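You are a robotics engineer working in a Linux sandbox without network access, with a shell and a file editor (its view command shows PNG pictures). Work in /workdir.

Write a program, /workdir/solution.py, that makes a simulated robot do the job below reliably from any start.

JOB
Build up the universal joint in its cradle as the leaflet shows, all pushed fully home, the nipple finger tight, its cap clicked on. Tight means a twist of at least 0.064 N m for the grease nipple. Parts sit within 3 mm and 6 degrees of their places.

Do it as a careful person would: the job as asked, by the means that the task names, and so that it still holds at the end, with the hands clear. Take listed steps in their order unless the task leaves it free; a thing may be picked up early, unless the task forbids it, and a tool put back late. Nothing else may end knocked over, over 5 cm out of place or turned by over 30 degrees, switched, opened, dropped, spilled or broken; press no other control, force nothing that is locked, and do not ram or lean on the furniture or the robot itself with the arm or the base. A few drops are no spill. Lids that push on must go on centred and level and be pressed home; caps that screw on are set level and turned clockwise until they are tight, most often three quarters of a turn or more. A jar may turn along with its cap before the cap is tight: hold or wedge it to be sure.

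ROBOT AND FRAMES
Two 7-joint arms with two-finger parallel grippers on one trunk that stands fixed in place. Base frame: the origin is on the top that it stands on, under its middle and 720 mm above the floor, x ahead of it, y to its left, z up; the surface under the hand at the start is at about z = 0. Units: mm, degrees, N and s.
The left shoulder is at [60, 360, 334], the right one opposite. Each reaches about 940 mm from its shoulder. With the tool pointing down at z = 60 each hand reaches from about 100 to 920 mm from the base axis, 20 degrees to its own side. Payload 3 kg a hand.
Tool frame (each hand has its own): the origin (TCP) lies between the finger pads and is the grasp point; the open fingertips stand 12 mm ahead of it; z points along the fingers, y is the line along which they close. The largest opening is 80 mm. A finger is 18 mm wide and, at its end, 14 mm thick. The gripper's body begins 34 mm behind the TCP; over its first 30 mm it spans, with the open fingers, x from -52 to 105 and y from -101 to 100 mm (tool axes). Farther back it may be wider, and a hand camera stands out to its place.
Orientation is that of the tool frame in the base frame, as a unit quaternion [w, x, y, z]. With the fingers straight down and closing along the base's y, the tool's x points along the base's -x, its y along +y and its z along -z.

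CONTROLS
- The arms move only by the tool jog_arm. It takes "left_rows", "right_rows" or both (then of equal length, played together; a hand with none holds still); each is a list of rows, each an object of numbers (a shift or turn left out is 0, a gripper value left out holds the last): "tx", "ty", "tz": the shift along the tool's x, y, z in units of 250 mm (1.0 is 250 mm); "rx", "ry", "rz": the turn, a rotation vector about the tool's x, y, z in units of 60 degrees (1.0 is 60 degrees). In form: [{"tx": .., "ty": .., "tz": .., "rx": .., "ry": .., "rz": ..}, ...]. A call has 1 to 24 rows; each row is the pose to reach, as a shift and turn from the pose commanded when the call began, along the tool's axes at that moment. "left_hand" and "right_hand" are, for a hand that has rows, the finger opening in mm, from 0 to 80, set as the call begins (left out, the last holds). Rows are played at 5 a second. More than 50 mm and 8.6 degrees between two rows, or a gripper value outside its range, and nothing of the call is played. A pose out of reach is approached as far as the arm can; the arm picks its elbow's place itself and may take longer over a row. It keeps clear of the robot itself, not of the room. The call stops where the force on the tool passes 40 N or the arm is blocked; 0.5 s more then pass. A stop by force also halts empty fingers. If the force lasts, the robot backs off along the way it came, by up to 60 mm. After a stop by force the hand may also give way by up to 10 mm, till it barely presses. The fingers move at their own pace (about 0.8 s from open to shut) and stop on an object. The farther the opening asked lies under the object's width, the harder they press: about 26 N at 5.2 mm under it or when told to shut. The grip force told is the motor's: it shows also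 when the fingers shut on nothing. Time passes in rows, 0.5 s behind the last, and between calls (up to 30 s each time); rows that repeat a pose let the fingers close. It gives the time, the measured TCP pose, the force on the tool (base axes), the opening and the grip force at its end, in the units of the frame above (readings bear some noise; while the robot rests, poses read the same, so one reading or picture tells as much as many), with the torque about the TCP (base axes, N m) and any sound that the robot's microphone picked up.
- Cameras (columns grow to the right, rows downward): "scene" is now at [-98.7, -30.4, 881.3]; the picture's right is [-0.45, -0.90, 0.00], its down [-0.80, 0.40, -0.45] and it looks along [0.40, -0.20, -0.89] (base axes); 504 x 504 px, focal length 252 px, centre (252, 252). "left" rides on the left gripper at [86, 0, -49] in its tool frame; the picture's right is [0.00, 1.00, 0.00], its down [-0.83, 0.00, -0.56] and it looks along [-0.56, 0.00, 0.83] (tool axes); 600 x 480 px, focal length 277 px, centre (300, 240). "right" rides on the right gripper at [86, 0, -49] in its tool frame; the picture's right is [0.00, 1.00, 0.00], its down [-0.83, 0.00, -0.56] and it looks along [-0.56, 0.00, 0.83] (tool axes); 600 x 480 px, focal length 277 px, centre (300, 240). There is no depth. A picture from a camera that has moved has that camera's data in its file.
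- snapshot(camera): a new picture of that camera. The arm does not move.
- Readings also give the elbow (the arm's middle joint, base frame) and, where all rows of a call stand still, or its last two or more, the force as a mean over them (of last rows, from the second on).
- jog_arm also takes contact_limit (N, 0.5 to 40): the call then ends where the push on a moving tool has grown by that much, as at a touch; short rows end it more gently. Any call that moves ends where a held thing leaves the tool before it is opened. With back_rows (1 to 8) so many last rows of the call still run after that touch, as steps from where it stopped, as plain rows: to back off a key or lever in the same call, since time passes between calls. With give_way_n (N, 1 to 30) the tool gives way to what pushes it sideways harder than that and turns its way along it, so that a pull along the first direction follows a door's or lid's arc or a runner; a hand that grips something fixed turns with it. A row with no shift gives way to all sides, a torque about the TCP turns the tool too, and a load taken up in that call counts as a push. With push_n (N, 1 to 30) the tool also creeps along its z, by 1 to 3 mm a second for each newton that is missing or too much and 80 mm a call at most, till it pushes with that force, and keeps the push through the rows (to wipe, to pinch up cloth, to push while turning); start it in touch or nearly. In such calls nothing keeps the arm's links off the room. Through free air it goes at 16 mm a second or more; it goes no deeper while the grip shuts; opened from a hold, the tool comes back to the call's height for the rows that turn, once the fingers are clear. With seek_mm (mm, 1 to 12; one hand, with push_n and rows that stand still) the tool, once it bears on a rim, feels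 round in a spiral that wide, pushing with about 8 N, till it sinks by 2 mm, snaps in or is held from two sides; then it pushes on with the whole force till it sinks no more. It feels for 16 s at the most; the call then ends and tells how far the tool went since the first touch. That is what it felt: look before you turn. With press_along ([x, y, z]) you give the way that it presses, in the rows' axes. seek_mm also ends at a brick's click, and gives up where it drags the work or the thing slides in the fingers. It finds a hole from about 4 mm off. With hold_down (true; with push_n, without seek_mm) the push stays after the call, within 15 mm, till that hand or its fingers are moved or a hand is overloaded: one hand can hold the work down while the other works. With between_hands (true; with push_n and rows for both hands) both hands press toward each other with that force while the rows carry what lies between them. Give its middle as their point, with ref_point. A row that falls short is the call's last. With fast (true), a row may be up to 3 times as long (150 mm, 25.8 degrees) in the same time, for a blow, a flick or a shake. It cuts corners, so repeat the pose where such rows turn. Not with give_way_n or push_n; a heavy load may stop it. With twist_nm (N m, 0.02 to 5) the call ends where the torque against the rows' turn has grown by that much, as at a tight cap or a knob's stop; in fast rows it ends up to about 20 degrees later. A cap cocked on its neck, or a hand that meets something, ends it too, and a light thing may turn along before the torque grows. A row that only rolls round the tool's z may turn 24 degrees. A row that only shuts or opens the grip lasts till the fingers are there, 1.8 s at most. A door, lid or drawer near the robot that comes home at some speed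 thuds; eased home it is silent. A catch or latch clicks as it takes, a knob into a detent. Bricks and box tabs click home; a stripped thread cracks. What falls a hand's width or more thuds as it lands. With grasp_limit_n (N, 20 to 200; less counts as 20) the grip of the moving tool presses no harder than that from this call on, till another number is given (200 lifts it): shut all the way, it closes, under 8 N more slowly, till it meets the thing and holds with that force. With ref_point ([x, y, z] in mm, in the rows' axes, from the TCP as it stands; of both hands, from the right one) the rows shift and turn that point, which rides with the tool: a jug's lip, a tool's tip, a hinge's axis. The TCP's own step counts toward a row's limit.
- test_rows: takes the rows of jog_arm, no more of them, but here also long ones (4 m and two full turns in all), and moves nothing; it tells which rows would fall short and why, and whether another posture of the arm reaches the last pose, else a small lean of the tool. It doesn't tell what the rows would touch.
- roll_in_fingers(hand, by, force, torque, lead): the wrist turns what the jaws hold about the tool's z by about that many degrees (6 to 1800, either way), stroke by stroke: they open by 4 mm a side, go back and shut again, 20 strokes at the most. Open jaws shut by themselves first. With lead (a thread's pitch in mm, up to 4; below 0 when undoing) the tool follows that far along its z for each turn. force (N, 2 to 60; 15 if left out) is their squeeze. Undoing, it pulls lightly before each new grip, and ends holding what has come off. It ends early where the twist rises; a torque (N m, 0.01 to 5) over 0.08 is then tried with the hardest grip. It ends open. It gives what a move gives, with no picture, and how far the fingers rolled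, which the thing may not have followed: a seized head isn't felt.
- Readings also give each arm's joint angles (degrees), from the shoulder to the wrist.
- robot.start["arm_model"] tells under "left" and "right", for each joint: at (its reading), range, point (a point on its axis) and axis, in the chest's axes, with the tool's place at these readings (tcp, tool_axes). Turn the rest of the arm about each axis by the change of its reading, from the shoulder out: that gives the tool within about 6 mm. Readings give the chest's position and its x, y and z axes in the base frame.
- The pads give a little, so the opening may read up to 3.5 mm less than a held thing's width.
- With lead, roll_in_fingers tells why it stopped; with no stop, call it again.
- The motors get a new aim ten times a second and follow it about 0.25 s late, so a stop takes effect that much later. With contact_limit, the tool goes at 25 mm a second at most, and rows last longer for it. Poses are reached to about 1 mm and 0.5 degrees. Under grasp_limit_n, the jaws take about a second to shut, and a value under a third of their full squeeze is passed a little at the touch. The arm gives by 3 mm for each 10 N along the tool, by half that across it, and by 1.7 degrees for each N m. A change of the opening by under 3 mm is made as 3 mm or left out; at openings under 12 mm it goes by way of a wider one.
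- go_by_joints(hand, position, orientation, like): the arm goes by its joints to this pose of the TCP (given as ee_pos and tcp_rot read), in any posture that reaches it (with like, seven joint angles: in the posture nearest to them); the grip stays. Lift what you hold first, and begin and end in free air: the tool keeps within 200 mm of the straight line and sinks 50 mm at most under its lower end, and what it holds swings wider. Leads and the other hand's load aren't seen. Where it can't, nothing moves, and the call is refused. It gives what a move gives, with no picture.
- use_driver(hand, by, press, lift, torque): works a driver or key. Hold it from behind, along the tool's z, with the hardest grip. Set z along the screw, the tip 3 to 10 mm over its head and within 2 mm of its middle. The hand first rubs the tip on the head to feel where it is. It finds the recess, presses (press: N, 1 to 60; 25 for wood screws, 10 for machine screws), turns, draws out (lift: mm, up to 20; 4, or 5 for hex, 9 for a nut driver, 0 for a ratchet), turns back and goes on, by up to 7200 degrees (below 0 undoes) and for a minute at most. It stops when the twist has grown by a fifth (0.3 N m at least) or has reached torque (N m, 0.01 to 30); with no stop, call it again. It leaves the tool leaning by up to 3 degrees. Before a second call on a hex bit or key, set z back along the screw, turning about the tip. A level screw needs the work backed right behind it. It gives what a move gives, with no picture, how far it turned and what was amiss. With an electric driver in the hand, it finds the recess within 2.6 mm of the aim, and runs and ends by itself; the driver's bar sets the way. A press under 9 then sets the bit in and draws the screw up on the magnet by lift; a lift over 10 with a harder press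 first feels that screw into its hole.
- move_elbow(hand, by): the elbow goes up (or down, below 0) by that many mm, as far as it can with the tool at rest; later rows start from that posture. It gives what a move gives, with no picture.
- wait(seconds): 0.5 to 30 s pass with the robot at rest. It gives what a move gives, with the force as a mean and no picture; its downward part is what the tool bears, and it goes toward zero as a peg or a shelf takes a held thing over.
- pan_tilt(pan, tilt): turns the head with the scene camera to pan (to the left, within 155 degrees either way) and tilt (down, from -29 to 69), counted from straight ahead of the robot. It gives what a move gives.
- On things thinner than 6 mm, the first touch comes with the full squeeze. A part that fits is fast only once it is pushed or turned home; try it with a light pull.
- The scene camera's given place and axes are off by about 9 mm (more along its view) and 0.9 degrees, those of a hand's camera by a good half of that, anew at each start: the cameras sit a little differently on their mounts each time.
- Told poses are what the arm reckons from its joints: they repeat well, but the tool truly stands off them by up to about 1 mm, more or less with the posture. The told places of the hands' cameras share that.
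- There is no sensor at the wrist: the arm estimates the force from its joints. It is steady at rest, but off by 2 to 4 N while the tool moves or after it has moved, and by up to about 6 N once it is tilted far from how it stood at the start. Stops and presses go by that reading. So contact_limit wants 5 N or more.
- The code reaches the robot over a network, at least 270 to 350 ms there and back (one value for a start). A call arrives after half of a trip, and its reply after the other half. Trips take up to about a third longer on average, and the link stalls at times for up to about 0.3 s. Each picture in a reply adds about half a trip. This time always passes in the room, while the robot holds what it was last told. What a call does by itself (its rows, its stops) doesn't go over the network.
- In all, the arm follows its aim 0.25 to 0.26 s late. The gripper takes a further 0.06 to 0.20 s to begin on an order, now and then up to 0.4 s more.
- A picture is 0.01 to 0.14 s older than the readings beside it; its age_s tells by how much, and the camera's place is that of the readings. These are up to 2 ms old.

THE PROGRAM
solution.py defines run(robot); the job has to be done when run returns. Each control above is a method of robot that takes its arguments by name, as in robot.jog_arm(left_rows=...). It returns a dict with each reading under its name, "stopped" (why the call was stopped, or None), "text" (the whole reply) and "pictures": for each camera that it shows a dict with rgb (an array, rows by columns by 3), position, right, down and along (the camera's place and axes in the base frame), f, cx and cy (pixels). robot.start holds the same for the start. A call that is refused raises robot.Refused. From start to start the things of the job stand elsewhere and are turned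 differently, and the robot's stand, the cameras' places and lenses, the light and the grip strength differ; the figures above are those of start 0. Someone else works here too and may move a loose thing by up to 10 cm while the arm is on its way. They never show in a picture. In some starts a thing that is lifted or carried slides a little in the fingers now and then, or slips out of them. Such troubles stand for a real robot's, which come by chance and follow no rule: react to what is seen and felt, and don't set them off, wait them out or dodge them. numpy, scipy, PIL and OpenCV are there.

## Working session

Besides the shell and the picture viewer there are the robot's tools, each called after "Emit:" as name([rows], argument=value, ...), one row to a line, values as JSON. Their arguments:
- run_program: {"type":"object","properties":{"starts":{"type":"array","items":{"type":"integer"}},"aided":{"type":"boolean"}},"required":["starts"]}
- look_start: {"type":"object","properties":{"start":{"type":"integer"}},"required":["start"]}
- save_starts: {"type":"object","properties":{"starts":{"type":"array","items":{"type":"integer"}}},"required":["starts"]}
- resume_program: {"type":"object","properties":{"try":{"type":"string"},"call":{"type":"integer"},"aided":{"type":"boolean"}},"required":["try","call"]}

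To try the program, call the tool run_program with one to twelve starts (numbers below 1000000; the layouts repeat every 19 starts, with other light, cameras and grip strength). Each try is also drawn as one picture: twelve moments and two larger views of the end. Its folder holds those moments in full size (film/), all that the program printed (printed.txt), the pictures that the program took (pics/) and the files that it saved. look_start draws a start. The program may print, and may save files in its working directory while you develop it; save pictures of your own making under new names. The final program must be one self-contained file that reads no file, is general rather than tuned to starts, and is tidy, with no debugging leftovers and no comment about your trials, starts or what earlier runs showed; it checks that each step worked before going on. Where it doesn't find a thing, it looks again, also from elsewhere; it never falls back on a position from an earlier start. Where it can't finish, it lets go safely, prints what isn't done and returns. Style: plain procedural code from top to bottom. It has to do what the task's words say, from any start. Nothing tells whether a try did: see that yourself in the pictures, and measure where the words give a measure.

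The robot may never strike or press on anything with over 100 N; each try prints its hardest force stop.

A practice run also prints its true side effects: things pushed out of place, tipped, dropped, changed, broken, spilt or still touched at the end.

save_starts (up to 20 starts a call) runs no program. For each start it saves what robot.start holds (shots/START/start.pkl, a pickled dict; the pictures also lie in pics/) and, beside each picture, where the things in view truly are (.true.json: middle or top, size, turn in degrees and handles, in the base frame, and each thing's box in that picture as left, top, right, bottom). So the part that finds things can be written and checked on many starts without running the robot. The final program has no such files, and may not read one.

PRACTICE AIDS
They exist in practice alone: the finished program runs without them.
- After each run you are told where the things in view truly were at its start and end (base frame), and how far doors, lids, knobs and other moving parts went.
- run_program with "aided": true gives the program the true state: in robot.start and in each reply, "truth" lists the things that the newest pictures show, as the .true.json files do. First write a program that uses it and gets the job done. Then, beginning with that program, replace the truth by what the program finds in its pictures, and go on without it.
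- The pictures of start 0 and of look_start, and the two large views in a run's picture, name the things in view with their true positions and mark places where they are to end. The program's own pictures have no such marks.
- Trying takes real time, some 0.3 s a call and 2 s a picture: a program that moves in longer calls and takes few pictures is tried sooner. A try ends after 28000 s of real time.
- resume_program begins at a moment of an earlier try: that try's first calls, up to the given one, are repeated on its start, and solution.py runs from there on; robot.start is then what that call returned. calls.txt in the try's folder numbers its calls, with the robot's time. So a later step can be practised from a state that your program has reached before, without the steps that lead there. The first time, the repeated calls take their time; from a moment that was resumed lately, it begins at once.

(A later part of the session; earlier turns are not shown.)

```bash
cd /workdir; cat src/50_vision.py src/55_models.py src/60_finding.py
```

```text
# ---------------------------------------------------------------- seeing
# Things are modelled as tubes (centre, axis, half length, outer radius, inner radius), a tube of no length
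# being a rim. They are found by laying the rims and the sides of the tubes on the edges in a picture.

NOMINAL_MOUNT = (np.array([86.0, 0.0, -49.3]), about(Y, -34.2) @ about(Z, 90))

# Edges of a finger in the tool frame, y counted from the face of its pad.
FINGER_EDGES = np.array([[(8.6, 9.5, -4), (8.6, 9.5, 9)], [(8.6, 2, 10), (8.6, 12, 10)],
                         [(8.6, 1.5, -5), (8.6, 8, -5)], [(-8.6, 1.5, -5), (-8.6, 7, -5)]])
FINGER_HULLS = ([(x, y, z) for x in (-9, 9) for y in (0, 14.5) for z in (-5, 10.5)],
                [(x, y, z) for x in (-10.5, 10.5) for y, z in ((9, -5), (15, -5), (28, -20), (8, -34), (28, -34))])


def told_camera(picture):
    axes = np.array([picture["right"], picture["down"], picture["along"]], float).T
    return np.array(picture["position"], float), Rotation.from_matrix(axes).as_matrix()


def view_of(camera, picture):
    view = {"camera": camera, "tool": told_camera(picture), "focal": picture["f"],
            "middle": np.array([picture["cx"], picture["cy"]]) - 0.5,
            "image": cv2.GaussianBlur(np.asarray(picture["rgb"], np.float32), (0, 0), 0.6)}
    if camera in HANDS:
        view["tool"] = shifted(compose(view["tool"], inverse(NOMINAL_MOUNT)), -STATE["told offset"][camera])
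        view["opening"] = float(reading(camera, "opening"))
    return view


def take_view(robot, camera):
    view = view_of(camera, robot.snapshot(camera=camera)["pictures"][camera])
    keep(view)  # DEV
    return view


def camera_of(view):
    return compose(view["tool"], STATE["mount"][view["camera"]])


def project(view, points):
    local = place(inverse(camera_of(view)), points)
    return local[..., :2] / np.maximum(local[..., 2:], 1.0) * view["focal"] + view["middle"]


def sample(image, pixels):
    """Values of an image at an array of pixels; black outside it."""
    flat = np.clip(pixels.reshape(-1, 2), -9, 9999).astype(np.float32)
    grid = np.resize(flat, (len(flat) // 1000 + 1, 1000, 2))
    values = cv2.remap(image, grid, None, cv2.INTER_LINEAR).reshape(-1, image.shape[2])
    return values[:len(flat)].reshape(pixels.shape[:-1] + image.shape[2:])


def fill_hull(mask, view, corners, value):
    if place(inverse(camera_of(view)), corners)[:, 2].min() > 15:
        cv2.fillConvexPoly(mask, cv2.convexHull(project(view, corners).round().astype(np.int32)), value)


def in_sight(view, pixels):
    """Which pixels lie in the picture and clear of the fingers."""
    if "clear" not in view:
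        clear = np.zeros(view["image"].shape[:2], np.uint8)
        clear[3:-3, 3:-3] = 1
        for side, hull in itertools.product((-1, 1), FINGER_HULLS):
            fill_hull(clear, view, place(view["tool"], (np.array(hull) + Y * view["opening"] / 2) * [1, side, 1]), 0)
        view["clear"] = cv2.erode(clear, np.ones((3, 3), np.uint8)).astype(np.float32)[..., None]
    return sample(view["clear"], pixels)[..., 0] > 0.9


def hidden(points, eye, tubes):
    """Which points cannot be seen from the eye for these tubes."""
    centre, axis, half, outer, inner = (np.array(column, float) for column in zip(*tubes))
    start, ray = points[:, None] - centre, (eye - points)[:, None]
    along, rate = (start * axis).sum(-1), (ray * axis).sum(-1) + 1e-9
    ends = (np.multiply.outer([-1, 1], np.maximum(half - 0.1, 0))[:, None] - along) / rate
    first, last = np.maximum(ends.min(axis=0), 0), np.minimum(ends.max(axis=0), 1)
    start, ray = start - along[..., None] * axis, ray - rate[..., None] * axis
    nearest = np.clip(-(start * ray).sum(-1) / ((ray * ray).sum(-1) + 1e-9), first, last)
    radii = [length(start + ray * t[..., None]) for t in (nearest, first, last)]
    return ((first < last) & (radii[0] < outer - 0.1) & (np.maximum(radii[1], radii[2]) > inner + 0.1)).any(axis=1)


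def outline(view, tubes, cover=()):
    """Points and directions of what can be seen of the rims and of the sides of the tubes."""
    eye = camera_of(view)[0]
    points, tangents = [np.zeros((0, 3))], [np.zeros((0, 3))]
    for centre, axis, half, radius, _ in tubes:
        sideways = eye - centre - axis * ((eye - centre) @ axis) + 1e-6
        near, side = unit(sideways), unit(np.cross(axis, sideways))
        spacing = max(length(eye - centre) / 90, 0.8)
        if half == 0:
            angles = np.linspace(0, 2 * np.pi, 2 * int(np.pi * radius / spacing) + 8, endpoint=False)
            radial = np.outer(np.cos(angles), near) + np.outer(np.sin(angles), side)
            points.append(centre + radius * radial)
            tangents.append(np.cross(axis, radial))
        elif length(sideways) > radius:
            cosine = radius / length(sideways)
            run = np.outer(np.linspace(0.8 - half, half - 0.8, int(2 * half / spacing) + 2), axis)
            for sine in (-np.sqrt(1 - cosine ** 2), np.sqrt(1 - cosine ** 2)):
                points.append(centre + run + radius * (cosine * near + sine * side))
                tangents.append(np.tile(axis, (len(run), 1)))
    points, tangents = np.vstack(points), np.vstack(tangents)
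    seen = in_sight(view, project(view, points)) & ~hidden(points, eye, list(tubes) + list(cover))
    return points[seen], tangents[seen]


def silhouette(view, tubes, cover=()):
    """Points that show inside the shape of a part, and points that show just round it."""
    eye, centre = camera_of(view)[0], np.mean([piece[0] for piece in tubes], axis=0)
    size = max(length(middle - centre) + np.hypot(half, outer) for middle, _, half, outer, _ in tubes) + 5
    points = place((centre, upright(unit(centre - eye))), grid((size, size, 0), size / 14))
    points = points[in_sight(view, project(view, points))]
    inside, near, around = (hidden(2 * points - eye, eye, [(middle, axis, half + by, outer + by, inner and inner - by)
                                                           for middle, axis, half, outer, inner in tubes if half])
                            for by in (-0.3, 1.5, 5))
    if cover:
        inside &= ~hidden(points + unit(eye - centre) * (size - 5) * 0.8, eye, cover)
    return points[inside], points[around & ~near]


def normals_of(view, points, tangents):
    return unit(project(view, points + 0.1 * tangents) - project(view, points))[..., ::-1] * [1, -1]


def find_edges(view, points, tangents, reach):
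    """For each point, the best edge across its line within reach: its pixel, its normal and a weight."""
    pixels, normals = project(view, points), normals_of(view, points, tangents)
    across = np.arange(-reach - 1, reach + 1.01, 0.5)
    comb = pixels[:, None] + across[:, None] * normals[:, None]
    profile = sum(sample(view["image"], comb + k * normals[:, None, ::-1] * [1, -1]) for k in (-1.5, 0, 1.5)) / 3
    slope = length(profile[:, 2:] - profile[:, :-2])
    before, at, after = slope[:, :-2], slope[:, 1:-1], slope[:, 2:]
    score = np.where((at > before) & (at >= after), np.sqrt(at) * np.exp(-(across[2:-2] / reach) ** 2), 0)
    best = np.arange(len(points)), score.argmax(axis=1)
    offset = across[2:-2][best[1]] + 0.25 * (before - after)[best] / np.minimum((before - 2 * at + after)[best], -1e-6)
    weight = np.where(score[best] > 0, np.clip(at[best] / 15, 0, 1), 0)
    return pixels + np.clip(offset, -reach, reach)[:, None] * normals, normals, weight


def misfit(view, points, edges):
    return ((project(view, points) - edges[0]) * edges[1]).sum(axis=1) * edges[2]


def support(view, tubes, cover=()):
    """The share of the visible outline that lies on edges; 0 if hardly any of it is visible."""
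    points, tangents = outline(view, tubes, cover)
    if len(points) < 5:
        return 0.0
    pixels, _, weight = find_edges(view, points, tangents, 2.5)
    return float(np.mean((length(pixels - project(view, points)) < 1.2) * np.clip(weight * 2.5 - 0.5, 0, 1)))


def edge_scores(view, points, tangents, blur):
    """For many sets of points, how strongly edges run through them in the directions of the tangents."""
    if blur not in view:
        gx, gy = (cv2.Sobel(view["image"], cv2.CV_32F, *order) / 8 for order in ((1, 0), (0, 1)))
        xx, yy, xy = (gx * gx).sum(-1), (gy * gy).sum(-1), (gx * gy).sum(-1)
        field = np.dstack([xx - yy, 2 * xy]) / (xx + yy + 30)[..., None]
        view[blur] = cv2.GaussianBlur(field, (0, 0), blur)
    normals = normals_of(view, points, tangents)
    doubled = np.stack([normals[..., 0] ** 2 - normals[..., 1] ** 2, 2 * normals[..., 0] * normals[..., 1]], axis=-1)
    return (sample(view[blur], project(view, points)) * doubled).sum(axis=-1).mean(axis=-1)


def grid(spans, step):
    """All offsets within these spans."""
    return np.array(list(itertools.product(*(np.arange(-(span // step), span // step + 1) * step for span in spans))))


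def search_pose(views, tubes, poses, shifts, cover=(), blur=1.0, reluctance=0.0, kind=None):
    """Tries each pose of a model at all shifts. Gives the one that matches the pictures best, and its score.

    With the kind of a part, its colour counts as well as its outline.
    """
    best, best_score = poses[0], -1.0
    for pose in poses:
        scores = -reluctance * (length(shifts) + length(turn_vector(pose[1] @ poses[0][1].T)) / 4)
        for view in views:
            points, tangents = outline(view, moved(tubes, pose), cover)
            if len(points) < 8:
                scores -= 1
                continue
            thin = len(points) // 200 + 1
            scores += edge_scores(view, points[::thin] + shifts[:, None], tangents[::thin], blur)
            if kind in COLOUR:
                scores += 0.5 * colour_contrast(view, kind, pose, cover, shifts)
        if scores.max() > best_score:
            best, best_score = shifted(pose, shifts[scores.argmax()]), scores.max()
    return best, best_score


def nudged(pose, change):
    return compose(pose, (change[:3], turn(change[3:])))


def fit_pose(views, tubes, pose, spread, cover=(), reaches=(4, 2.5, 1.5), prior=None):
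    """Refines the pose of a model. Spread tells how far it may shift and turn from the prior, in its own axes."""
    prior = prior or pose
    shift, axes = compose(inverse(prior), pose)
    change = np.r_[shift, turn_vector(axes)]
    for reach in reaches:
        pose = nudged(prior, change)
        found = []
        for view in views:
            points, tangents = outline(view, moved(tubes, pose), cover)
            if len(points):
                found.append((view, place(inverse(pose), points), find_edges(view, points, tangents, reach)))

        def residuals(trial):
            errors = np.concatenate([[0]] + [misfit(view, place(nudged(prior, trial), local), edges)
                                             for view, local, edges in found])
            return np.r_[softened(errors, reach / 4), trial / spread]

        change = least_squares(residuals, change, max_nfev=6).x
    return nudged(prior, change)


def softened(errors, scale):
    """Residuals in which far edges count for little."""
    return np.sign(errors) * scale * np.sqrt(np.log1p((errors / scale) ** 2))


def finger_outline(view):
    ends = FINGER_EDGES + Y * view["opening"] / 2
    points = np.vstack([np.linspace(a, b, 10) * [1, side, 1] for side in (-1, 1) for a, b in ends])
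    tangents = np.vstack([np.tile(unit(b - a), (10, 1)) for side in (-1, 1) for a, b in ends])
    return place(view["tool"], points), tangents @ view["tool"][1].T


# ---------------------------------------------------------------- what things look like

def rims(*pairs):
    return [(Z * z, Z, 0, radius, 0) for z, radius in pairs]


def tube(low, high, outer, inner=0):
    return [(Z * (low + high) / 2, Z, (high - low) / 2, outer, inner)]


def ring(half, outer, inner):
    return tube(-half, half, outer, inner) + rims(*itertools.product((-half, half), (outer, inner)))


JOURNAL_TUBES = tube(9.5, 30.5, 15) + tube(30.5, 61.5, 11) + rims((30.5, 15), (30.5, 11), (61.5, 11), (64, 9.2))
CROSS_TUBES = (rims((CROSS_TOP, 18), (CROSS_TOP, 6.6))
               + [piece for axis in JOURNALS for piece in moved(JOURNAL_TUBES, (np.zeros(3), upright(axis)))])
CROSS_BODY = (tube(-15, 15, 19) + tube(-12, 12, 21) + tube(-7, 7, 23.5) + [(*pin, 0) for pin in PINS]
              + [(axis * 62.7, axis, 1.3, 9.2, 0) for axis in JOURNALS])
CRADLE_TUBES = rims((BOARD_TOP + 6, 42))
PART_TUBES = {"dust ring": ring(2.5, 18, 11.3),
              "seal": ring(3, 17.5, 11.3),
              "cup": tube(-12.7, 12.7, 19) + rims((-13.5, 18.2), (-13.5, 14.3), (-12.7, 19), (9, 19), (13.5, 18.2)),
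              "nipple": (tube(-12.5, -5, 5.8) + tube(-5, 2.5, 7.3) + tube(3, 12.5, 2.4)
                         + rims((-13, 5.8), (3, 7.15), (3, 4.2), (9.9, 3.4), (13, 2.4))),
              "cap": tube(-7, 4.8, 7) + tube(4.8, 7, 5.6) + rims((-7, 7.1), (4.8, 7.1), (7, 5.6))}

# Weights of red, green and blue that bring out a colour.
TINTS = {"red": (1.0, -1.5, 0.0), "blue": (-1.0, 0.0, 1.0), "yellow": (-0.35, 1.7, -1.35), "warm": (0.5, 0.5, -1.0)}
COLOUR = {"dust ring": "yellow", "seal": "red", "nipple": "yellow", "cap": "yellow"}
TINT_RANGE = {"yellow": (0.09, 0.205), "red": (-0.02, 0.2)}


def tint(view, colour, points):
    """How much of a colour the picture shows at these points."""
    if colour not in view:
        view[colour] = (view["image"] @ np.float32(TINTS[colour]) / (view["image"].sum(axis=-1) + 30))[..., None]
    return sample(view[colour], project(view, points))[..., 0]


def colour_contrast(view, kind, pose, cover=(), shifts=np.zeros((1, 3))):
    """For each shift of a part, by how much (up to 1) it has more of its colour than what lies round it."""
    shares = []
    for points in silhouette(view, moved(PART_TUBES[kind], pose), cover):
        tints = tint(view, COLOUR[kind], points[::len(points) // 80 + 1] + shifts[:, None]) if len(points) else [[0]]
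        shares.append(np.interp(tints, TINT_RANGE[COLOUR[kind]], (0, 1)).mean(axis=1))
    return shares[0] - shares[1]


def is_seen(view, kind, pose, cover, least):
    """Whether a picture shows a part in this pose: by its outline, and by this much of its colour if it has one."""
    share = support(view, moved(PART_TUBES[kind], pose), cover)
    evidence = colour_contrast(view, kind, pose, cover)[0] if kind in COLOUR else share
    print(f'      support {share:.2f} contrast {evidence:.2f}')  # DEV
    shown(view, moved(PART_TUBES[kind], pose), cover)  # DEV
    return share > 0.4 and evidence > least


def circle(radius, count):
    return about(Z, np.arange(count) * 360 / count) @ (X * radius)


def tubes_of(parts):
    return [piece for part in parts for piece in moved(PART_TUBES[part["kind"]], pose_of(part))]


def cross_model():
    """The cross and the parts that are home on it, in its own frame."""
    fitted = [part for part in parts_on("cross") if part["home"]]
    return CROSS_TUBES + moved(tubes_of(fitted), inverse(STATE["cross"]))


def cross_cover():
    """What else may hide the edges of the cross."""
    loose = [part for part in parts_on("cross", *HANDS) if not part["home"]]
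    return moved(CROSS_BODY, STATE["cross"]) + tubes_of(loose)


# ---------------------------------------------------------------- finding the kit

def spot_kit(view):
    """A rough pose of the kit, from the blue foot of its cradle and its row of red seals; None if they do not show."""
    spots = grid((500, 800, 0), 6) + [550, 0, BOARD_THICKNESS - BOARD_TOP]
    foot = spots[:, None] + Z * (BOARD_TOP + 6)
    blue = tint(view, "blue", foot + circle(28, 8)).mean(axis=1) - tint(view, "blue", foot + circle(58, 8)).mean(axis=1)
    best = np.argsort(-blue)[:300]
    turns = about(Z, np.arange(0, 360, 1.5))
    seals = np.array(HOLDERS["seal"]) + Z * 7
    row = np.vstack([seals, (seals[1:] + seals[:-1]) / 2])
    red = tint(view, "red", spots[best, None, None] + row @ turns.transpose(0, 2, 1))
    stripes = np.sort(red[..., :4])[..., 1:].mean(axis=-1) - red[..., 4:].mean(axis=-1)
    score = stripes + np.minimum(blue[best, None], 0.12) * 2
    spot, yaw = np.unravel_index(score.argmax(), score.shape)
    print('spot_kit', spots[best[spot]], yaw * 1.5, blue[best[spot]], stripes[spot, yaw])  # DEV
    if blue[best[spot]] > 0.05 and stripes[spot, yaw] > 0.12:
        return spots[best[spot]], turns[yaw]
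    return None


def look_from_above(robot, hands, targets, openings=itertools.repeat(None)):
    """Pictures of (point, distance) targets, all taken with the tool turned the same, handy way."""
    options = []
    for hand, yaw, pitch, lean in itertools.product(hands, range(0, 360, 30), (10, 34, 52), (-25, 0, 25)):
        axes = about(Z, yaw) @ DOWN @ about(X, lean) @ about(Y, pitch)
        eye, sight = compose((np.zeros(3), axes), STATE["mount"][hand])
        stroke = [(point - sight @ [0, -0.08 * distance, distance] - eye, axes) for point, distance in targets]
        bonus = angle_between(axes[:, 2], -Z) / 150 - angle_between(sight[:, 2], -Z) / 120
        options += [(merit + bonus, *rest) for merit, *rest in ranked(hand, [stroke[:1] + stroke], [80])]
    hand, stroke = begin_best(robot, options)
    views = []
    for pose, opening in zip(stroke[1:] if hand else [], openings):
        if pose is not stroke[0] or opening is not None:
            move(robot, hand, (pose, 25), (pose, 25), (pose, 25), opening=opening)
        views.append(take_view(robot, hand))
    return views


def fit_mount(views, cross_views, reaches):
    """Corrects where a camera sits on its hand, from its pictures of the fingers and of the cross."""
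    hand, cross = views[0]["camera"], STATE["cross"]
    shift, axes = compose(inverse(NOMINAL_MOUNT), STATE["mount"][hand])
    change = np.r_[shift, turn_vector(axes), np.zeros(6)]
    spread = np.array([6, 6, 6, 0.4, 0.4, 0.4, 9, 9, 5, 0.1, 0.1, 5])

    def adopt(trial):
        STATE["mount"][hand], STATE["cross"] = nudged(NOMINAL_MOUNT, trial[:6]), nudged(cross, trial[6:])

    for reach in reaches:
        fingers = [(view, finger_outline(view)[0], find_edges(view, *finger_outline(view), reach)) for view in views]
        crosses = []
        for view in cross_views:
            view.pop("clear", None)
            points, tangents = outline(view, moved(CROSS_TUBES, STATE["cross"]), cross_cover())
            crosses.append((view, place(inverse(STATE["cross"]), points), find_edges(view, points, tangents, reach)))

        def residuals(trial):
            adopt(trial)
            errors = [misfit(view, points, edges) for view, points, edges in fingers]
            errors += [misfit(view, place(STATE["cross"], local), edges) for view, local, edges in crosses]
            return np.r_[softened(np.concatenate(errors), reach / 4), trial / spread]

        change = least_squares(residuals, change, max_nfev=8).x
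        adopt(change)
    print('   mount', hand, change.round(2))  # DEV


def search_cross(view, span):
    """Looks for the cross up to this far from where it was thought to be."""
    turned = [spun(STATE["cross"], yaw) for yaw in sorted(range(-span // 4, span // 4 + 1, 3), key=abs)]
    STATE["cross"] = search_pose([view], cross_model() + CRADLE_TUBES, turned, grid((span, span, 0), 3), blur=2.0)[0]


def calibrate(robot, hand):
    """Measures the camera's place on the hand, and the pose of the cross. Gives an overview, or None if it fails."""
    centre, own_side = STATE["cross"][0], -Y @ MIRROR[hand]
    targets = [(centre + own_side * 70, 350), (centre, 250), (centre + X * 45, 200), (centre - own_side * 35, 185)]
    views = look_from_above(robot, [hand], targets, (80, 55, 20, 70))
    if not views:
        return None
    STATE["mount"][hand] = NOMINAL_MOUNT
    shifts, scores = grid((15, 15, 15), 1.5), 0
    for view in views:
        points, tangents = finger_outline(view)
        scores = scores + edge_scores(view, points - (shifts @ view["tool"][1].T)[:, None], tangents, 1.5)
    STATE["mount"][hand] = shifted(NOMINAL_MOUNT, shifts[scores.argmax()])
    fit_mount(views, [], (5, 3))
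    search_cross(views[1], 60)
    fit_mount(views, views, (6, 4, 2.5, 1.5))
    # Each arm is a little off in its own way, so the kit is put halfway between what the two have measured.
    STATE["kit"] = (STATE["cross"][0] + (STATE["cross"][0] if hand == "right" else centre)) / 2, STATE["cross"][1]
    supports = [support(view, moved(CROSS_TUBES, STATE["cross"]), cross_cover()) for view in views]
    print('   calibrated', hand, STATE["cross"][0].round(2), turn_vector(STATE["cross"][1]).round(2), np.round(supports, 2))  # DEV
    return views[0] if min(supports) > 0.4 else None


def find_kit(robot):
    """Finds the kit with the head's camera and measures it with those of both hands. Gives their overviews."""
    for pan in (None, 0, -35, 35, -15):
        if pan is None:
            view = view_of("scene", robot.start["pictures"]["scene"])
        else:
            STATE["readings"] = robot.pan_tilt(pan=pan, tilt=60)
            view = take_view(robot, "scene")
        STATE["kit"] = STATE["cross"] = spot_kit(view)
        if STATE["kit"] is not None:
            overviews = list(itertools.takewhile(bool, (calibrate(robot, hand) for hand in HANDS[::-1])))
            if len(overviews) == len(HANDS):
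                return overviews
    return []
```

```bash
cd /workdir; cat src/65_measuring.py src/67_searching.py src/70_grips.py
```

```text
# ---------------------------------------------------------------- measuring close up

def measure_cross(view):
    """Corrects the pose of the cross, and of the kit with it. Tells whether the cross was seen."""
    tubes, cover, before = cross_model(), cross_cover(), STATE["cross"]
    level = np.r_[before[0][:2], STATE["kit"][0][2]], about(Z, turn_vector(before[1])[2])
    pose = search_pose([view], tubes, [level], grid((5, 5, 1), 1), cover)[0]
    pose = fit_pose([view], tubes, pose, np.array([3, 3, 0.5, 0.1, 0.1, 2]), cover, (4, 2.5, 2, 1.5))
    share = support(view, moved(tubes, pose), cover)
    print(f'   cross v{view.get("n")}', pose[0].round(2), turn_vector(pose[1]).round(2), round(share, 2))  # DEV
    shown(view, moved(tubes, pose), cover)  # DEV
    if share > 0.4:
        STATE["kit"], STATE["cross"] = shifted(STATE["kit"], (pose[0] - before[0]) * [1, 1, 0]), pose
    return share > 0.4


def measure_kit(views):
    """Corrects how the board is turned, from the parts that wait in their holders."""
    waiting = moved(tubes_of(parts_on("kit")), inverse(STATE["kit"]))
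    turned = [spun(STATE["kit"], yaw) for yaw in sorted(np.arange(-6, 6.1, 0.5), key=abs)]
    pose = search_pose(views[:1], waiting + CRADLE_TUBES, turned, grid((2, 2, 0), 1), reluctance=0.002)[0]
    STATE["kit"] = fit_pose(views, waiting + CRADLE_TUBES, pose, np.array([1, 1, 0.01, 0.01, 0.01, 0.5]), (), (2.5, 1.5))
    print('   kit', STATE["kit"][0].round(2), turn_vector(STATE["kit"][1]).round(2), [round(support(view, moved(waiting, STATE["kit"])), 2) for view in views if waiting])  # DEV
    shown(views[0], moved(waiting + CRADLE_TUBES, STATE["kit"]))  # DEV


def measure_resting(view, part):
    """Corrects the pose of a part that waits to be picked up. Tells whether it was seen."""
    tubes, before = PART_TUBES[part["kind"]], pose_of(part)
    cover = tubes_of(others(parts_on("kit"), [part])) + holder_tubes()
    pose = search_pose([view], tubes, [before], grid((10, 10, 0), 0.8), cover, reluctance=0.01, kind=part["kind"])[0]
    model = moved(tubes, (np.zeros(3), pose[1]))
    centre, axes = fit_pose([view], model, (pose[0], np.eye(3)), np.array([2, 2, 0.3, 1, 1, 2]), cover, (2.5, 1.5))
    pose = centre, axes @ pose[1]
    print(f'   resting v{view.get("n")}', part["kind"], pose[0].round(2), (pose[0] - before[0]).round(2), pose[1][:, 2].round(2), end='')  # DEV
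    seen = is_seen(view, part["kind"], pose, cover, 0.4)
    if seen:
        note_pose(part, "kit", pose)
    return seen


def holder_tubes():
    stands = [(np.array(centre) - Z * 12, Z, 7, 14, 0) for centre in HOLDERS["nipple"]]
    return moved(stands, STATE["kit"])


def measure_held_ring(view, part):
    """A held ring is seen edge-on. Its far end stands out; its near end is only used once it is known to have slid."""
    centre, axes = part["pose"]
    model = moved(PART_TUBES[part["kind"]][:1], (np.zeros(3), axes))
    expected = compose(view["tool"], (centre, np.eye(3)))
    near_end = moved([((12, 0, -6), Y, 9, 13, 0)], view["tool"])
    shifts, shares = grid((8, 0, 9), 0.5), []
    for likely in (length(shifts) == 0, abs(shifts[:, 0]) < 1.2 + 0.35 * shifts[:, 2], length(shifts) < 9):
        pose = search_pose([view], model, [expected], shifts[likely] @ view["tool"][1].T, reluctance=0.01)[0]
        pose = fit_pose([view], model, pose, np.array([0.5, 0.01, 0.5, 0.01, 0.01, 0.01]), near_end, (2.5, 1.5))
        end = outline(view, moved(model, pose), near_end)[0]
        inside, outside = (tint(view, "warm", end + (pose[0] - end) * by) for by in (0.05, -0.05))
        shares.append(support(view, moved(model, pose), near_end))
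        print(f'   held v{view.get("n")}', part["kind"], likely.sum(), compose(inverse(expected), pose)[0].round(2), round(shares[-1], 2), np.round([inside.mean(), outside.mean()], 2))  # DEV
        if shares[-1] > 0.6 and np.median(inside - outside) > 0.04:
            shown(view, moved(model, pose))  # DEV
            part["pose"] = place(inverse(view["tool"]), pose[0]), axes
            return True
    return shares[0] > 0.35


def measure_held(view, part, cover=()):
    """Corrects the pose of a part in the fingers, where it may have slid or swung. Tells whether it was seen."""
    if is_pinch(inverse(part["pose"])):
        return measure_held_ring(view, part)
    centre, axes = part["pose"]
    model = moved(PART_TUBES[part["kind"]], (np.zeros(3), axes))
    expected = compose(view["tool"], (centre, np.eye(3)))
    tilted = [(expected[0], expected[1] @ about(Y, tilt)) for tilt in sorted(range(-20, 21, 5), key=abs)]
    pose = search_pose([view], model, tilted, grid((8, 0, 8), 0.7) @ view["tool"][1].T, cover, reluctance=0.02)[0]
    slid = length(pose[0] - expected[0]) > 2.5 or length(turn_vector(pose[1] @ expected[1].T)) > 6
    spread = np.array([1.5, 0.2, 1.5 if slid else 0.5, 0.5, 3 if slid else 1, 0.5])
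    pose = fit_pose([view], model, pose, spread, cover, (2.5, 1.5), pose if slid else expected)
    share = support(view, moved(model, pose), cover)
    print(f'   held v{view.get("n")}', part["kind"], compose(inverse(expected), pose)[0].round(2), turn_vector(expected[1].T @ pose[1]).round(1), 'SLID' if slid else '', round(share, 2))  # DEV
    shown(view, moved(model, pose), cover)  # DEV
    if share > 0.35:
        part["pose"] = compose(inverse(view["tool"]), (pose[0], pose[1] @ axes))
    return share > 0.35


def seat(axis, distance):
    """The pose of a part that sits this far out along an axis of the cross."""
    return compose(STATE["cross"], (axis * distance, upright(axis)))


def distance_out(pose, axis):
    return place(inverse(STATE["cross"]), pose[0]) @ axis


def measure_seated(view, part, low, high):
    """Corrects how far out on its seat a part sits, between these bounds. Tells whether it was seen there."""
    tubes, axis = PART_TUBES[part["kind"]], part["seat"]
    cover = moved(CROSS_TUBES + CROSS_BODY, STATE["cross"]) + tubes_of(others(parts_on("cross"), [part]))
    middle = seat(axis, (low + high) / 2)
    pose = search_pose([view], tubes, [middle], grid((0, 0, (high - low) / 2), 0.5) @ middle[1].T, cover, kind=part["kind"])[0]
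    pose = fit_pose([view], tubes, pose, np.array([0.2, 0.2, 2, 1, 1, 0.1]), cover, (2.5, 1.5))
    print(f'   seated v{view.get("n")}', part["kind"], axis, round(distance_out(pose, axis), 2), 'tilt', round(angle_between(pose[1][:, 2], middle[1][:, 2]), 1), end='')  # DEV
    seen = is_seen(view, part["kind"], pose, cover, 0.15 if part["kind"] in COLOUR else 0.62)
    if seen:
        note_pose(part, "cross", seat(axis, distance_out(pose, axis)))
    return seen


# ---------------------------------------------------------------- searching for loose parts

# The angles from the upright at which the axis of a loose part may stand; rings may lean on something.
PITCHES = {"dust ring": range(0, 91, 15), "seal": range(0, 91, 15),
           "cup": (0, 90, 180), "nipple": (0, 75, 90, 105), "cap": (0, 90, 180)}


def known_tubes():
    return moved(CROSS_TUBES + CROSS_BODY, STATE["cross"]) + tubes_of(parts_on("kit", "cross"))


def without_known(view):
    """A copy of a view from which the cross and the known parts are wiped out."""
    known = np.zeros(view["image"].shape[:2], np.uint8)
    for centre, axis, half, radius, _ in known_tubes():
        rim = centre + circle(radius + 1, 12) @ upright(axis).T
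        fill_hull(known, view, np.vstack([rim + axis * (half + 1), rim - axis * (half + 1)]), 1)
    image = cv2.inpaint(view["image"].astype(np.uint8), known, 3, cv2.INPAINT_TELEA)
    return {**{key: view[key] for key in ("camera", "tool", "focal", "middle", "opening")}, "image": np.float32(image)}


def spot(view, kind, margin):
    """Where a picture may show a loose part, on the board or within a margin of it, as (score, pose)."""
    bare = without_known(view)
    tiles = on_ground(place(STATE["kit"], grid((360, 480, 0), 30) + X * 20))
    tiles = tiles[(off_board(tiles) <= margin) & in_sight(bare, project(bare, tiles))]
    if kind in COLOUR and len(tiles):
        tints = np.sort(tint(bare, COLOUR[kind], tiles[:, None] + grid((15, 15, 0), 2.5) + Z * 8))
        tiles = tiles[np.argsort(np.maximum(np.median(tints, axis=1), np.median(tints)) - tints[:, -8])[:10]]
    pitches, found = [pitch for pitch in PITCHES[kind] if pitch % 30 == 0], []
    for tile in tiles:
        poses = resting_poses(kind, tile, pitches, 20)
        pose, score = search_pose([bare], PART_TUBES[kind], poses, grid((18, 18, 0), 2), kind=kind)
        found.append((score + (colour_contrast(bare, kind, pose)[0] - 0.6 if kind in COLOUR else 0), pose))
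    spot.last = sorted(found, key=lambda spotted: -spotted[0])  # DEV
    return found


def measure_loose(views, kind, guess):
    """The pose of a loose part that close pictures show near a point, or None."""
    tubes, cover = PART_TUBES[kind], known_tubes()
    bare = [without_known(view) for view in views]
    poses = resting_poses(kind, on_ground(guess), PITCHES[kind], 15)
    pose = search_pose(bare, tubes, poses, grid((16, 16, 4), 2) + Z * 4, blur=1.5)[0]
    pose = fit_pose(views, tubes, pose, np.array([3, 3, 3, 8, 8, 0.01]), cover, (4, 2.5, 2, 1.5))
    rests = resting_poses(kind, on_ground(pose[0]), (0, 90, 180), 1)
    rest = min(rests, key=lambda rest: angle_between(rest[1][:, 2], pose[1][:, 2]))
    print('   loose', kind, pose[0].round(1), pose[1][:, 2].round(2))  # DEV
    if angle_between(rest[1][:, 2], pose[1][:, 2]) < 5 and abs(rest[0][2] - pose[0][2]) < 2.5:
        pose = rest
    if all([is_seen(view, kind, pose, cover, 0.4 if kind in COLOUR else 0.55) for view in views]):
        return pose[0], upright(pose[1][:, 2])
    return None


def find_cross_again(robot, hands):
    """Looks for the cross from higher up, in case the kit has been moved. Gives the picture, or None."""
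    before = STATE["cross"]
    for view in look_from_above(robot, hands, [(before[0], 300)]):
        search_cross(view, 120)
        STATE["cross"] = fit_pose([view], cross_model(), STATE["cross"], np.array([5, 5, 0.3, 0.1, 0.1, 4]), cross_cover())
        if support(view, moved(cross_model(), STATE["cross"]), cross_cover()) > 0.4:
            STATE["kit"] = compose(STATE["cross"], compose(inverse(before), STATE["kit"]))
            measure_kit([view])
            return view
        STATE["cross"] = before
    return None


def examine(robot, part, guess):
    """Looks closely, from two sides, at something that may be a lost part. Tells whether it is."""
    outward = unit((guess - STATE["cross"][0]) * [1, 1, 0])
    targets = [(guess + outward * 35 + np.cross(Z, outward) * side, 200) for side in (-55, 55)]
    views = look_from_above(robot, HANDS, targets, (80, 80))
    pose = views and measure_loose(views, part["kind"], guess)
    if pose:
        note_pose(part, "kit", pose)
    print('   examined', guess.round(), [view['n'] for view in views], bool(pose), near(robot.snapshot(camera=views[0]['camera']), guess, 40) if views and 'truth' in robot.start else '')  # DEV
    return bool(pose)


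def search_part(robot, part):
    """Looks for a lost part: on its seat, where it was last known, on the board and round it."""
    find_cross_again(robot, HANDS)
    kind, examined = part["kind"], []
    for view in look_from_above(robot, HANDS, [(STATE["cross"][0], 190)], [80]) if part["seat"] is not None else []:
        if measure_cross(view) and measure_seated(view, part, HOME[kind] - 1.5, ENGAGED[kind] + 5):
            return True
    if examine(robot, part, on_ground(pose_of(part)[0]) + Z * 10):
        return True
    board = [part["pose"][0][:2], (20, 0), (20, 170), (20, -170)]
    surroundings = itertools.product((-130, 170), (-200, 0, 200))
    for lookouts, margin in ((board, 20), (surroundings, 190)):
        spotted = []
        for x, y in lookouts:
            for view in look_from_above(robot, HANDS, [(place(STATE["kit"], (x, y, BOARD_TOP)), 290)], [80]):
                spotted += spot(view, kind, margin)
                print(f'   spotted v{view["n"]}', [(round(float(score), 2), pose[0].round().tolist()) for score, pose in spotted[:0] + spot.last[:4]])  # DEV
        most = len(examined) + 6
        for score, (guess, _) in sorted(spotted, key=lambda found: -found[0]):
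            if score > 0.1 and len(examined) < most and all(length(guess - earlier) > 20 for earlier in examined):
                examined.append(guess)
                if examine(robot, part, guess):
                    return True
    return False



# ---------------------------------------------------------------- ways to hold and to push a part
# A grip is a tool pose in the frame of the part.

SIDE_ON = np.column_stack([Z, Y, -X])
PUSH_OPENING = {"dust ring": 26.0, "seal": 26.0, "cup": 20.0, "cap": 0.0}

# How far from the middle of the cross a part is still clear of its seat, from where on it stays when let go,
# and how far in the hand takes it.
CLEAR = {"dust ring": 71.0, "seal": 71.0, "cup": 82.0, "nipple": 35.0, "cap": 47.0}
ENGAGED = {"dust ring": 58.7, "seal": 58.7, "cup": 66.0, "nipple": 29.0, "cap": 37.0}
TAKEN_TO = {"dust ring": 54.0, "seal": 57.3, "cup": 53.0, "nipple": 25.5, "cap": 28.0}

FAIR_MERIT = 0.2
SQUEEZE = 2.5


def openings(kind, grip):
    """How far the fingers are opened to take a part, to let it go, and while they hold it."""
    width = width_in(kind, grip)
    return width + 12.5, 12.0 if is_pinch(grip) else width + 9.5, width


def both_ways(grips):
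    return [spun(grip, angle) for grip in grips for angle in (0, 180)]


def tip_depth(tilt):
    """How far the lowest corner of the fingertips lies under the TCP when the tool leans."""
    return FINGERTIP * np.cos(np.radians(tilt)) + PAD_HALF_WIDTH * abs(np.sin(np.radians(tilt)))


def from_the_end(tip_height, tilts):
    """Grips from the outer end of a part, with the lowest corner of the fingertips at a height along it."""
    return both_ways((Z * (tip_height + tip_depth(tilt)), about(Y, tilt - 90) @ SIDE_ON) for tilt in tilts)


def grips_for(kind):
    """Rings are pinched by their wall, at one side; cups are held across, nipple and cap from above."""
    if kind in RINGS:
        return [compose(grip, (-X * 21.6, np.eye(3))) for grip in both_ways([spun((X * 7, SIDE_ON), 90)])]
    if kind == "cup":
        return both_ways((X * (tip_depth(tilt) - 9), about(Y, tilt) @ SIDE_ON) for tilt in range(-40, 1, 10))
    if kind == "nipple":
        return from_the_end(-3.5, [0, 15, 30, 45])
    return from_the_end(-5, [0, 15]) + [shifted(grip, X * 6) for grip in from_the_end(-5, [25, 40, 52])]


def stray_grips(part):
    """Grips across a part that lies anyhow, as low as the ground allows, with the tool upright or leaning."""
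    centre, axes = pose_of(part)
    low = centre - Z * min(7, centre[2] - on_ground(centre)[2] - 0.8)
    grasps = []
    for side, lean in itertools.product((-axes[:, 1], axes[:, 1]), (0, 25, 35, 43, 50)):
        ahead = unit(np.cross(side, Z))
        tool = np.column_stack([-ahead, np.cross(Z, ahead), -Z]) @ about(Y, -lean)
        # The lower corner of the fingertips comes under the middle of a ring, and short of it on thicker parts.
        short = 0 if part["kind"] in RINGS and lean else 2 * PAD_HALF_WIDTH * np.cos(np.radians(lean)) - 8
        grasps.append((low - ahead * short - tool @ (PAD_HALF_WIDTH, 0, FINGERTIP), tool))
    return both_ways(compose(inverse((centre, axes)), grasp) for grasp in grasps[:5 if abs(axes[2, 2]) > 0.98 else 10])


def pushes_for(kind):
    """Tool poses that touch a part's outer face: astride the journal, or with the fingertips on the cap."""
    if kind == "cap":
        return from_the_end(HALF[kind], [0, 15, 30])
    return both_ways([(X * 3.5 + Z * (HALF[kind] + PAD_HALF_WIDTH), SIDE_ON)])


def from_above(pose, grip, step):
    """The angles by which a grip may be turned round a part so that the hand still comes from above."""
    return [angle for angle in np.arange(0, 360, step) if compose(spun(pose, angle), grip)[1][2, 2] < -0.55]


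def pick_strokes(kind, pose, grip):
    """Strokes that come down on a resting part and take it up."""
    strokes = []
    for angle in from_above(pose, grip, 60 if kind == "nipple" else 7.5 if kind == "cup" else 15):
        # A hand that leans sideways takes a cup higher up, to keep its lower finger off the frame.
        rise = min(13.5 * abs(np.sin(np.radians(angle))), 3.5) if kind == "cup" and abs(pose[1][2, 2]) < 0.5 else 0
        grasp = compose(spun(pose, angle), shifted(grip, X * rise))
        free = shifted(grasp, Z * 20)
        strokes.append([backed(grasp, 60), grasp, free, backed(free, 55)])
    return strokes


def seat_strokes(axis, grip, outer, inner):
    """Strokes that come down beside a seat and then go in along it. The hand does not lean in over the cross."""
    strokes = []
    for angle in from_above(seat(axis, 0), grip, 30 if axis[2] else 15) if grip[1][2, 2] < 0.12 else []:
        start, end = (compose(spun(seat(axis, distance), angle), grip) for distance in (outer, inner))
        strokes.append([backed(start, 40), start, end, backed(end, 60)])
    return strokes


def free_rests(part):
    """Groups of poses in which a part may be set down, the better first: free holders, then free spots."""
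    kind = part["kind"]
    holders = [compose(STATE["kit"], (centre, axes @ about(X, flip)))
               for centre, axes in holder_poses(kind) for flip in (0, 180)[:1 + (kind != "nipple")]]
    spots = place(STATE["kit"], FREE_SPOTS)
    taken = [pose_of(other)[0] for other in others(parts_on("kit"), [part])]
    for rests in [holders] + [[rest for spot in spots for rest in resting_poses(kind, spot, [pitch], 90)]
                              for pitch in (0, 90, 110, 180)]:
        yield [rest for rest in rests if all(length(rest[0] - centre) > 30 for centre in taken)]


def place_options(hand, part, axis, grip):
    """The options to put a part on a seat or, without an axis, to set it down."""
    kind, fingers = part["kind"], openings(part["kind"], grip)[1:]
    if axis is not None:
        return ranked(hand, seat_strokes(axis, grip, CLEAR[kind], max(TAKEN_TO[kind], HOME[kind])), fingers, [part])
    for rank, rests in enumerate(free_rests(part)):
        strokes = [[shifted(pose, Z * 3) for pose in stroke[:2]]
                   for rest in rests for stroke in pick_strokes(kind, rest, grip)]
        options = ranked(hand, strokes, fingers, [part])
        if options:
            return [(merit - rank / 2, *rest) for merit, *rest in options]
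    return []


def ways_to_pick(part, grips):
    """For each hand and grip that can take a part from where it rests or hangs, the options to do so."""
    kind, pose, ways = part["kind"], pose_of(part), {}
    for hand, (number, grip) in itertools.product(HANDS, enumerate(grips)):
        if part["on"] == "cross":
            distance = distance_out(pose, part["seat"])
            strokes = [stroke[::-1] for stroke in seat_strokes(part["seat"], grip, CLEAR[kind], distance)]
        else:
            strokes = pick_strokes(kind, pose, grip)
        options = ranked(hand, strokes, openings(kind, grip)[::2], [part])
        if options:
            ways[hand, number] = options[:10]
    return ways


def ways_to_place(part, axis, grips, holds):
    """For each of these hands and grips, the options to put a part down."""
    return {(hand, number): place_options(hand, part, axis, grips[number])[:10] for hand, number in holds}


def carries(picking, placing):
    """The options to pick a part up, each rated together with the best way to put it down afterwards."""
    return [(max(min(merit, put[0]) + (merit + put[0]) / 5 - effort(posture, put[3]) for put in placing[hold]),
             hand, stroke, posture)
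            for hold in picking if placing[hold] for merit, hand, stroke, posture in picking[hold]]


def best_merit(options):
    return max([option[0] for option in options], default=-2)


def seats_for(part):
    """The goal of a part, then the free journals on which it could change hands or grips, then None for the board."""
    taken = [fitted["seat"] for fitted in others(parts_on("cross"), [part]) if fitted["kind"] == part["kind"]]
    free = [axis for axis in JOURNALS if all(axis @ other < 1 for other in taken + [part["goal"]])]
    return [part["goal"]] + ([] if part["goal"][2] else free) + [None]


def plan_carry(part):
    """The seat to take a part to, and the options to pick it up for that: straight to its goal if that is fair."""
    hanging, plans = part["on"] == "cross", []
    for grips, drawback in [(grips_for(part["kind"]), 0), (stray_grips(part), 0.2)][:2 - hanging]:
        picking = ways_to_pick(part, grips)
        for axis in seats_for(part)[:1 if hanging else -1 if drawback == 0 else None]:
            options = carries(picking, ways_to_place(part, axis, grips, picking))
            if best_merit(options) > FAIR_MERIT:
                return axis, options
            detour = 0 if axis is part["goal"] else 0.5 if axis is None else 0.15
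            plans.append((best_merit(options) - drawback - detour if options else -9, axis, options))
        if max(plan[0] for plan in plans) > -0.2:
            break
    return max(plans, key=lambda plan: plan[0])[1:]


def share_out(parts):
    """These parts in the order of the journals that get them, so that the hardest carry is the easiest."""
    grips = grips_for(parts[0]["kind"])
    picking = [ways_to_pick(part, grips) for part in parts]
    placing = [ways_to_place(parts[0], axis, grips, set().union(*picking)) for axis in JOURNALS]
    table = np.array([[best_merit(carries(picks, puts)) for puts in placing] for picks in picking])
    print('   share', parts[0]["kind"], '\n', table.round(2))  # DEV
    table[:, 0] = np.maximum(table[:, 0], np.minimum(table[:, 1:].max(axis=1), FAIR_MERIT))
    orders = itertools.permutations(range(len(parts)))
    return [parts[k] for k in max(orders, key=lambda order: sorted(table[order, range(len(parts))].round(2)))]
```

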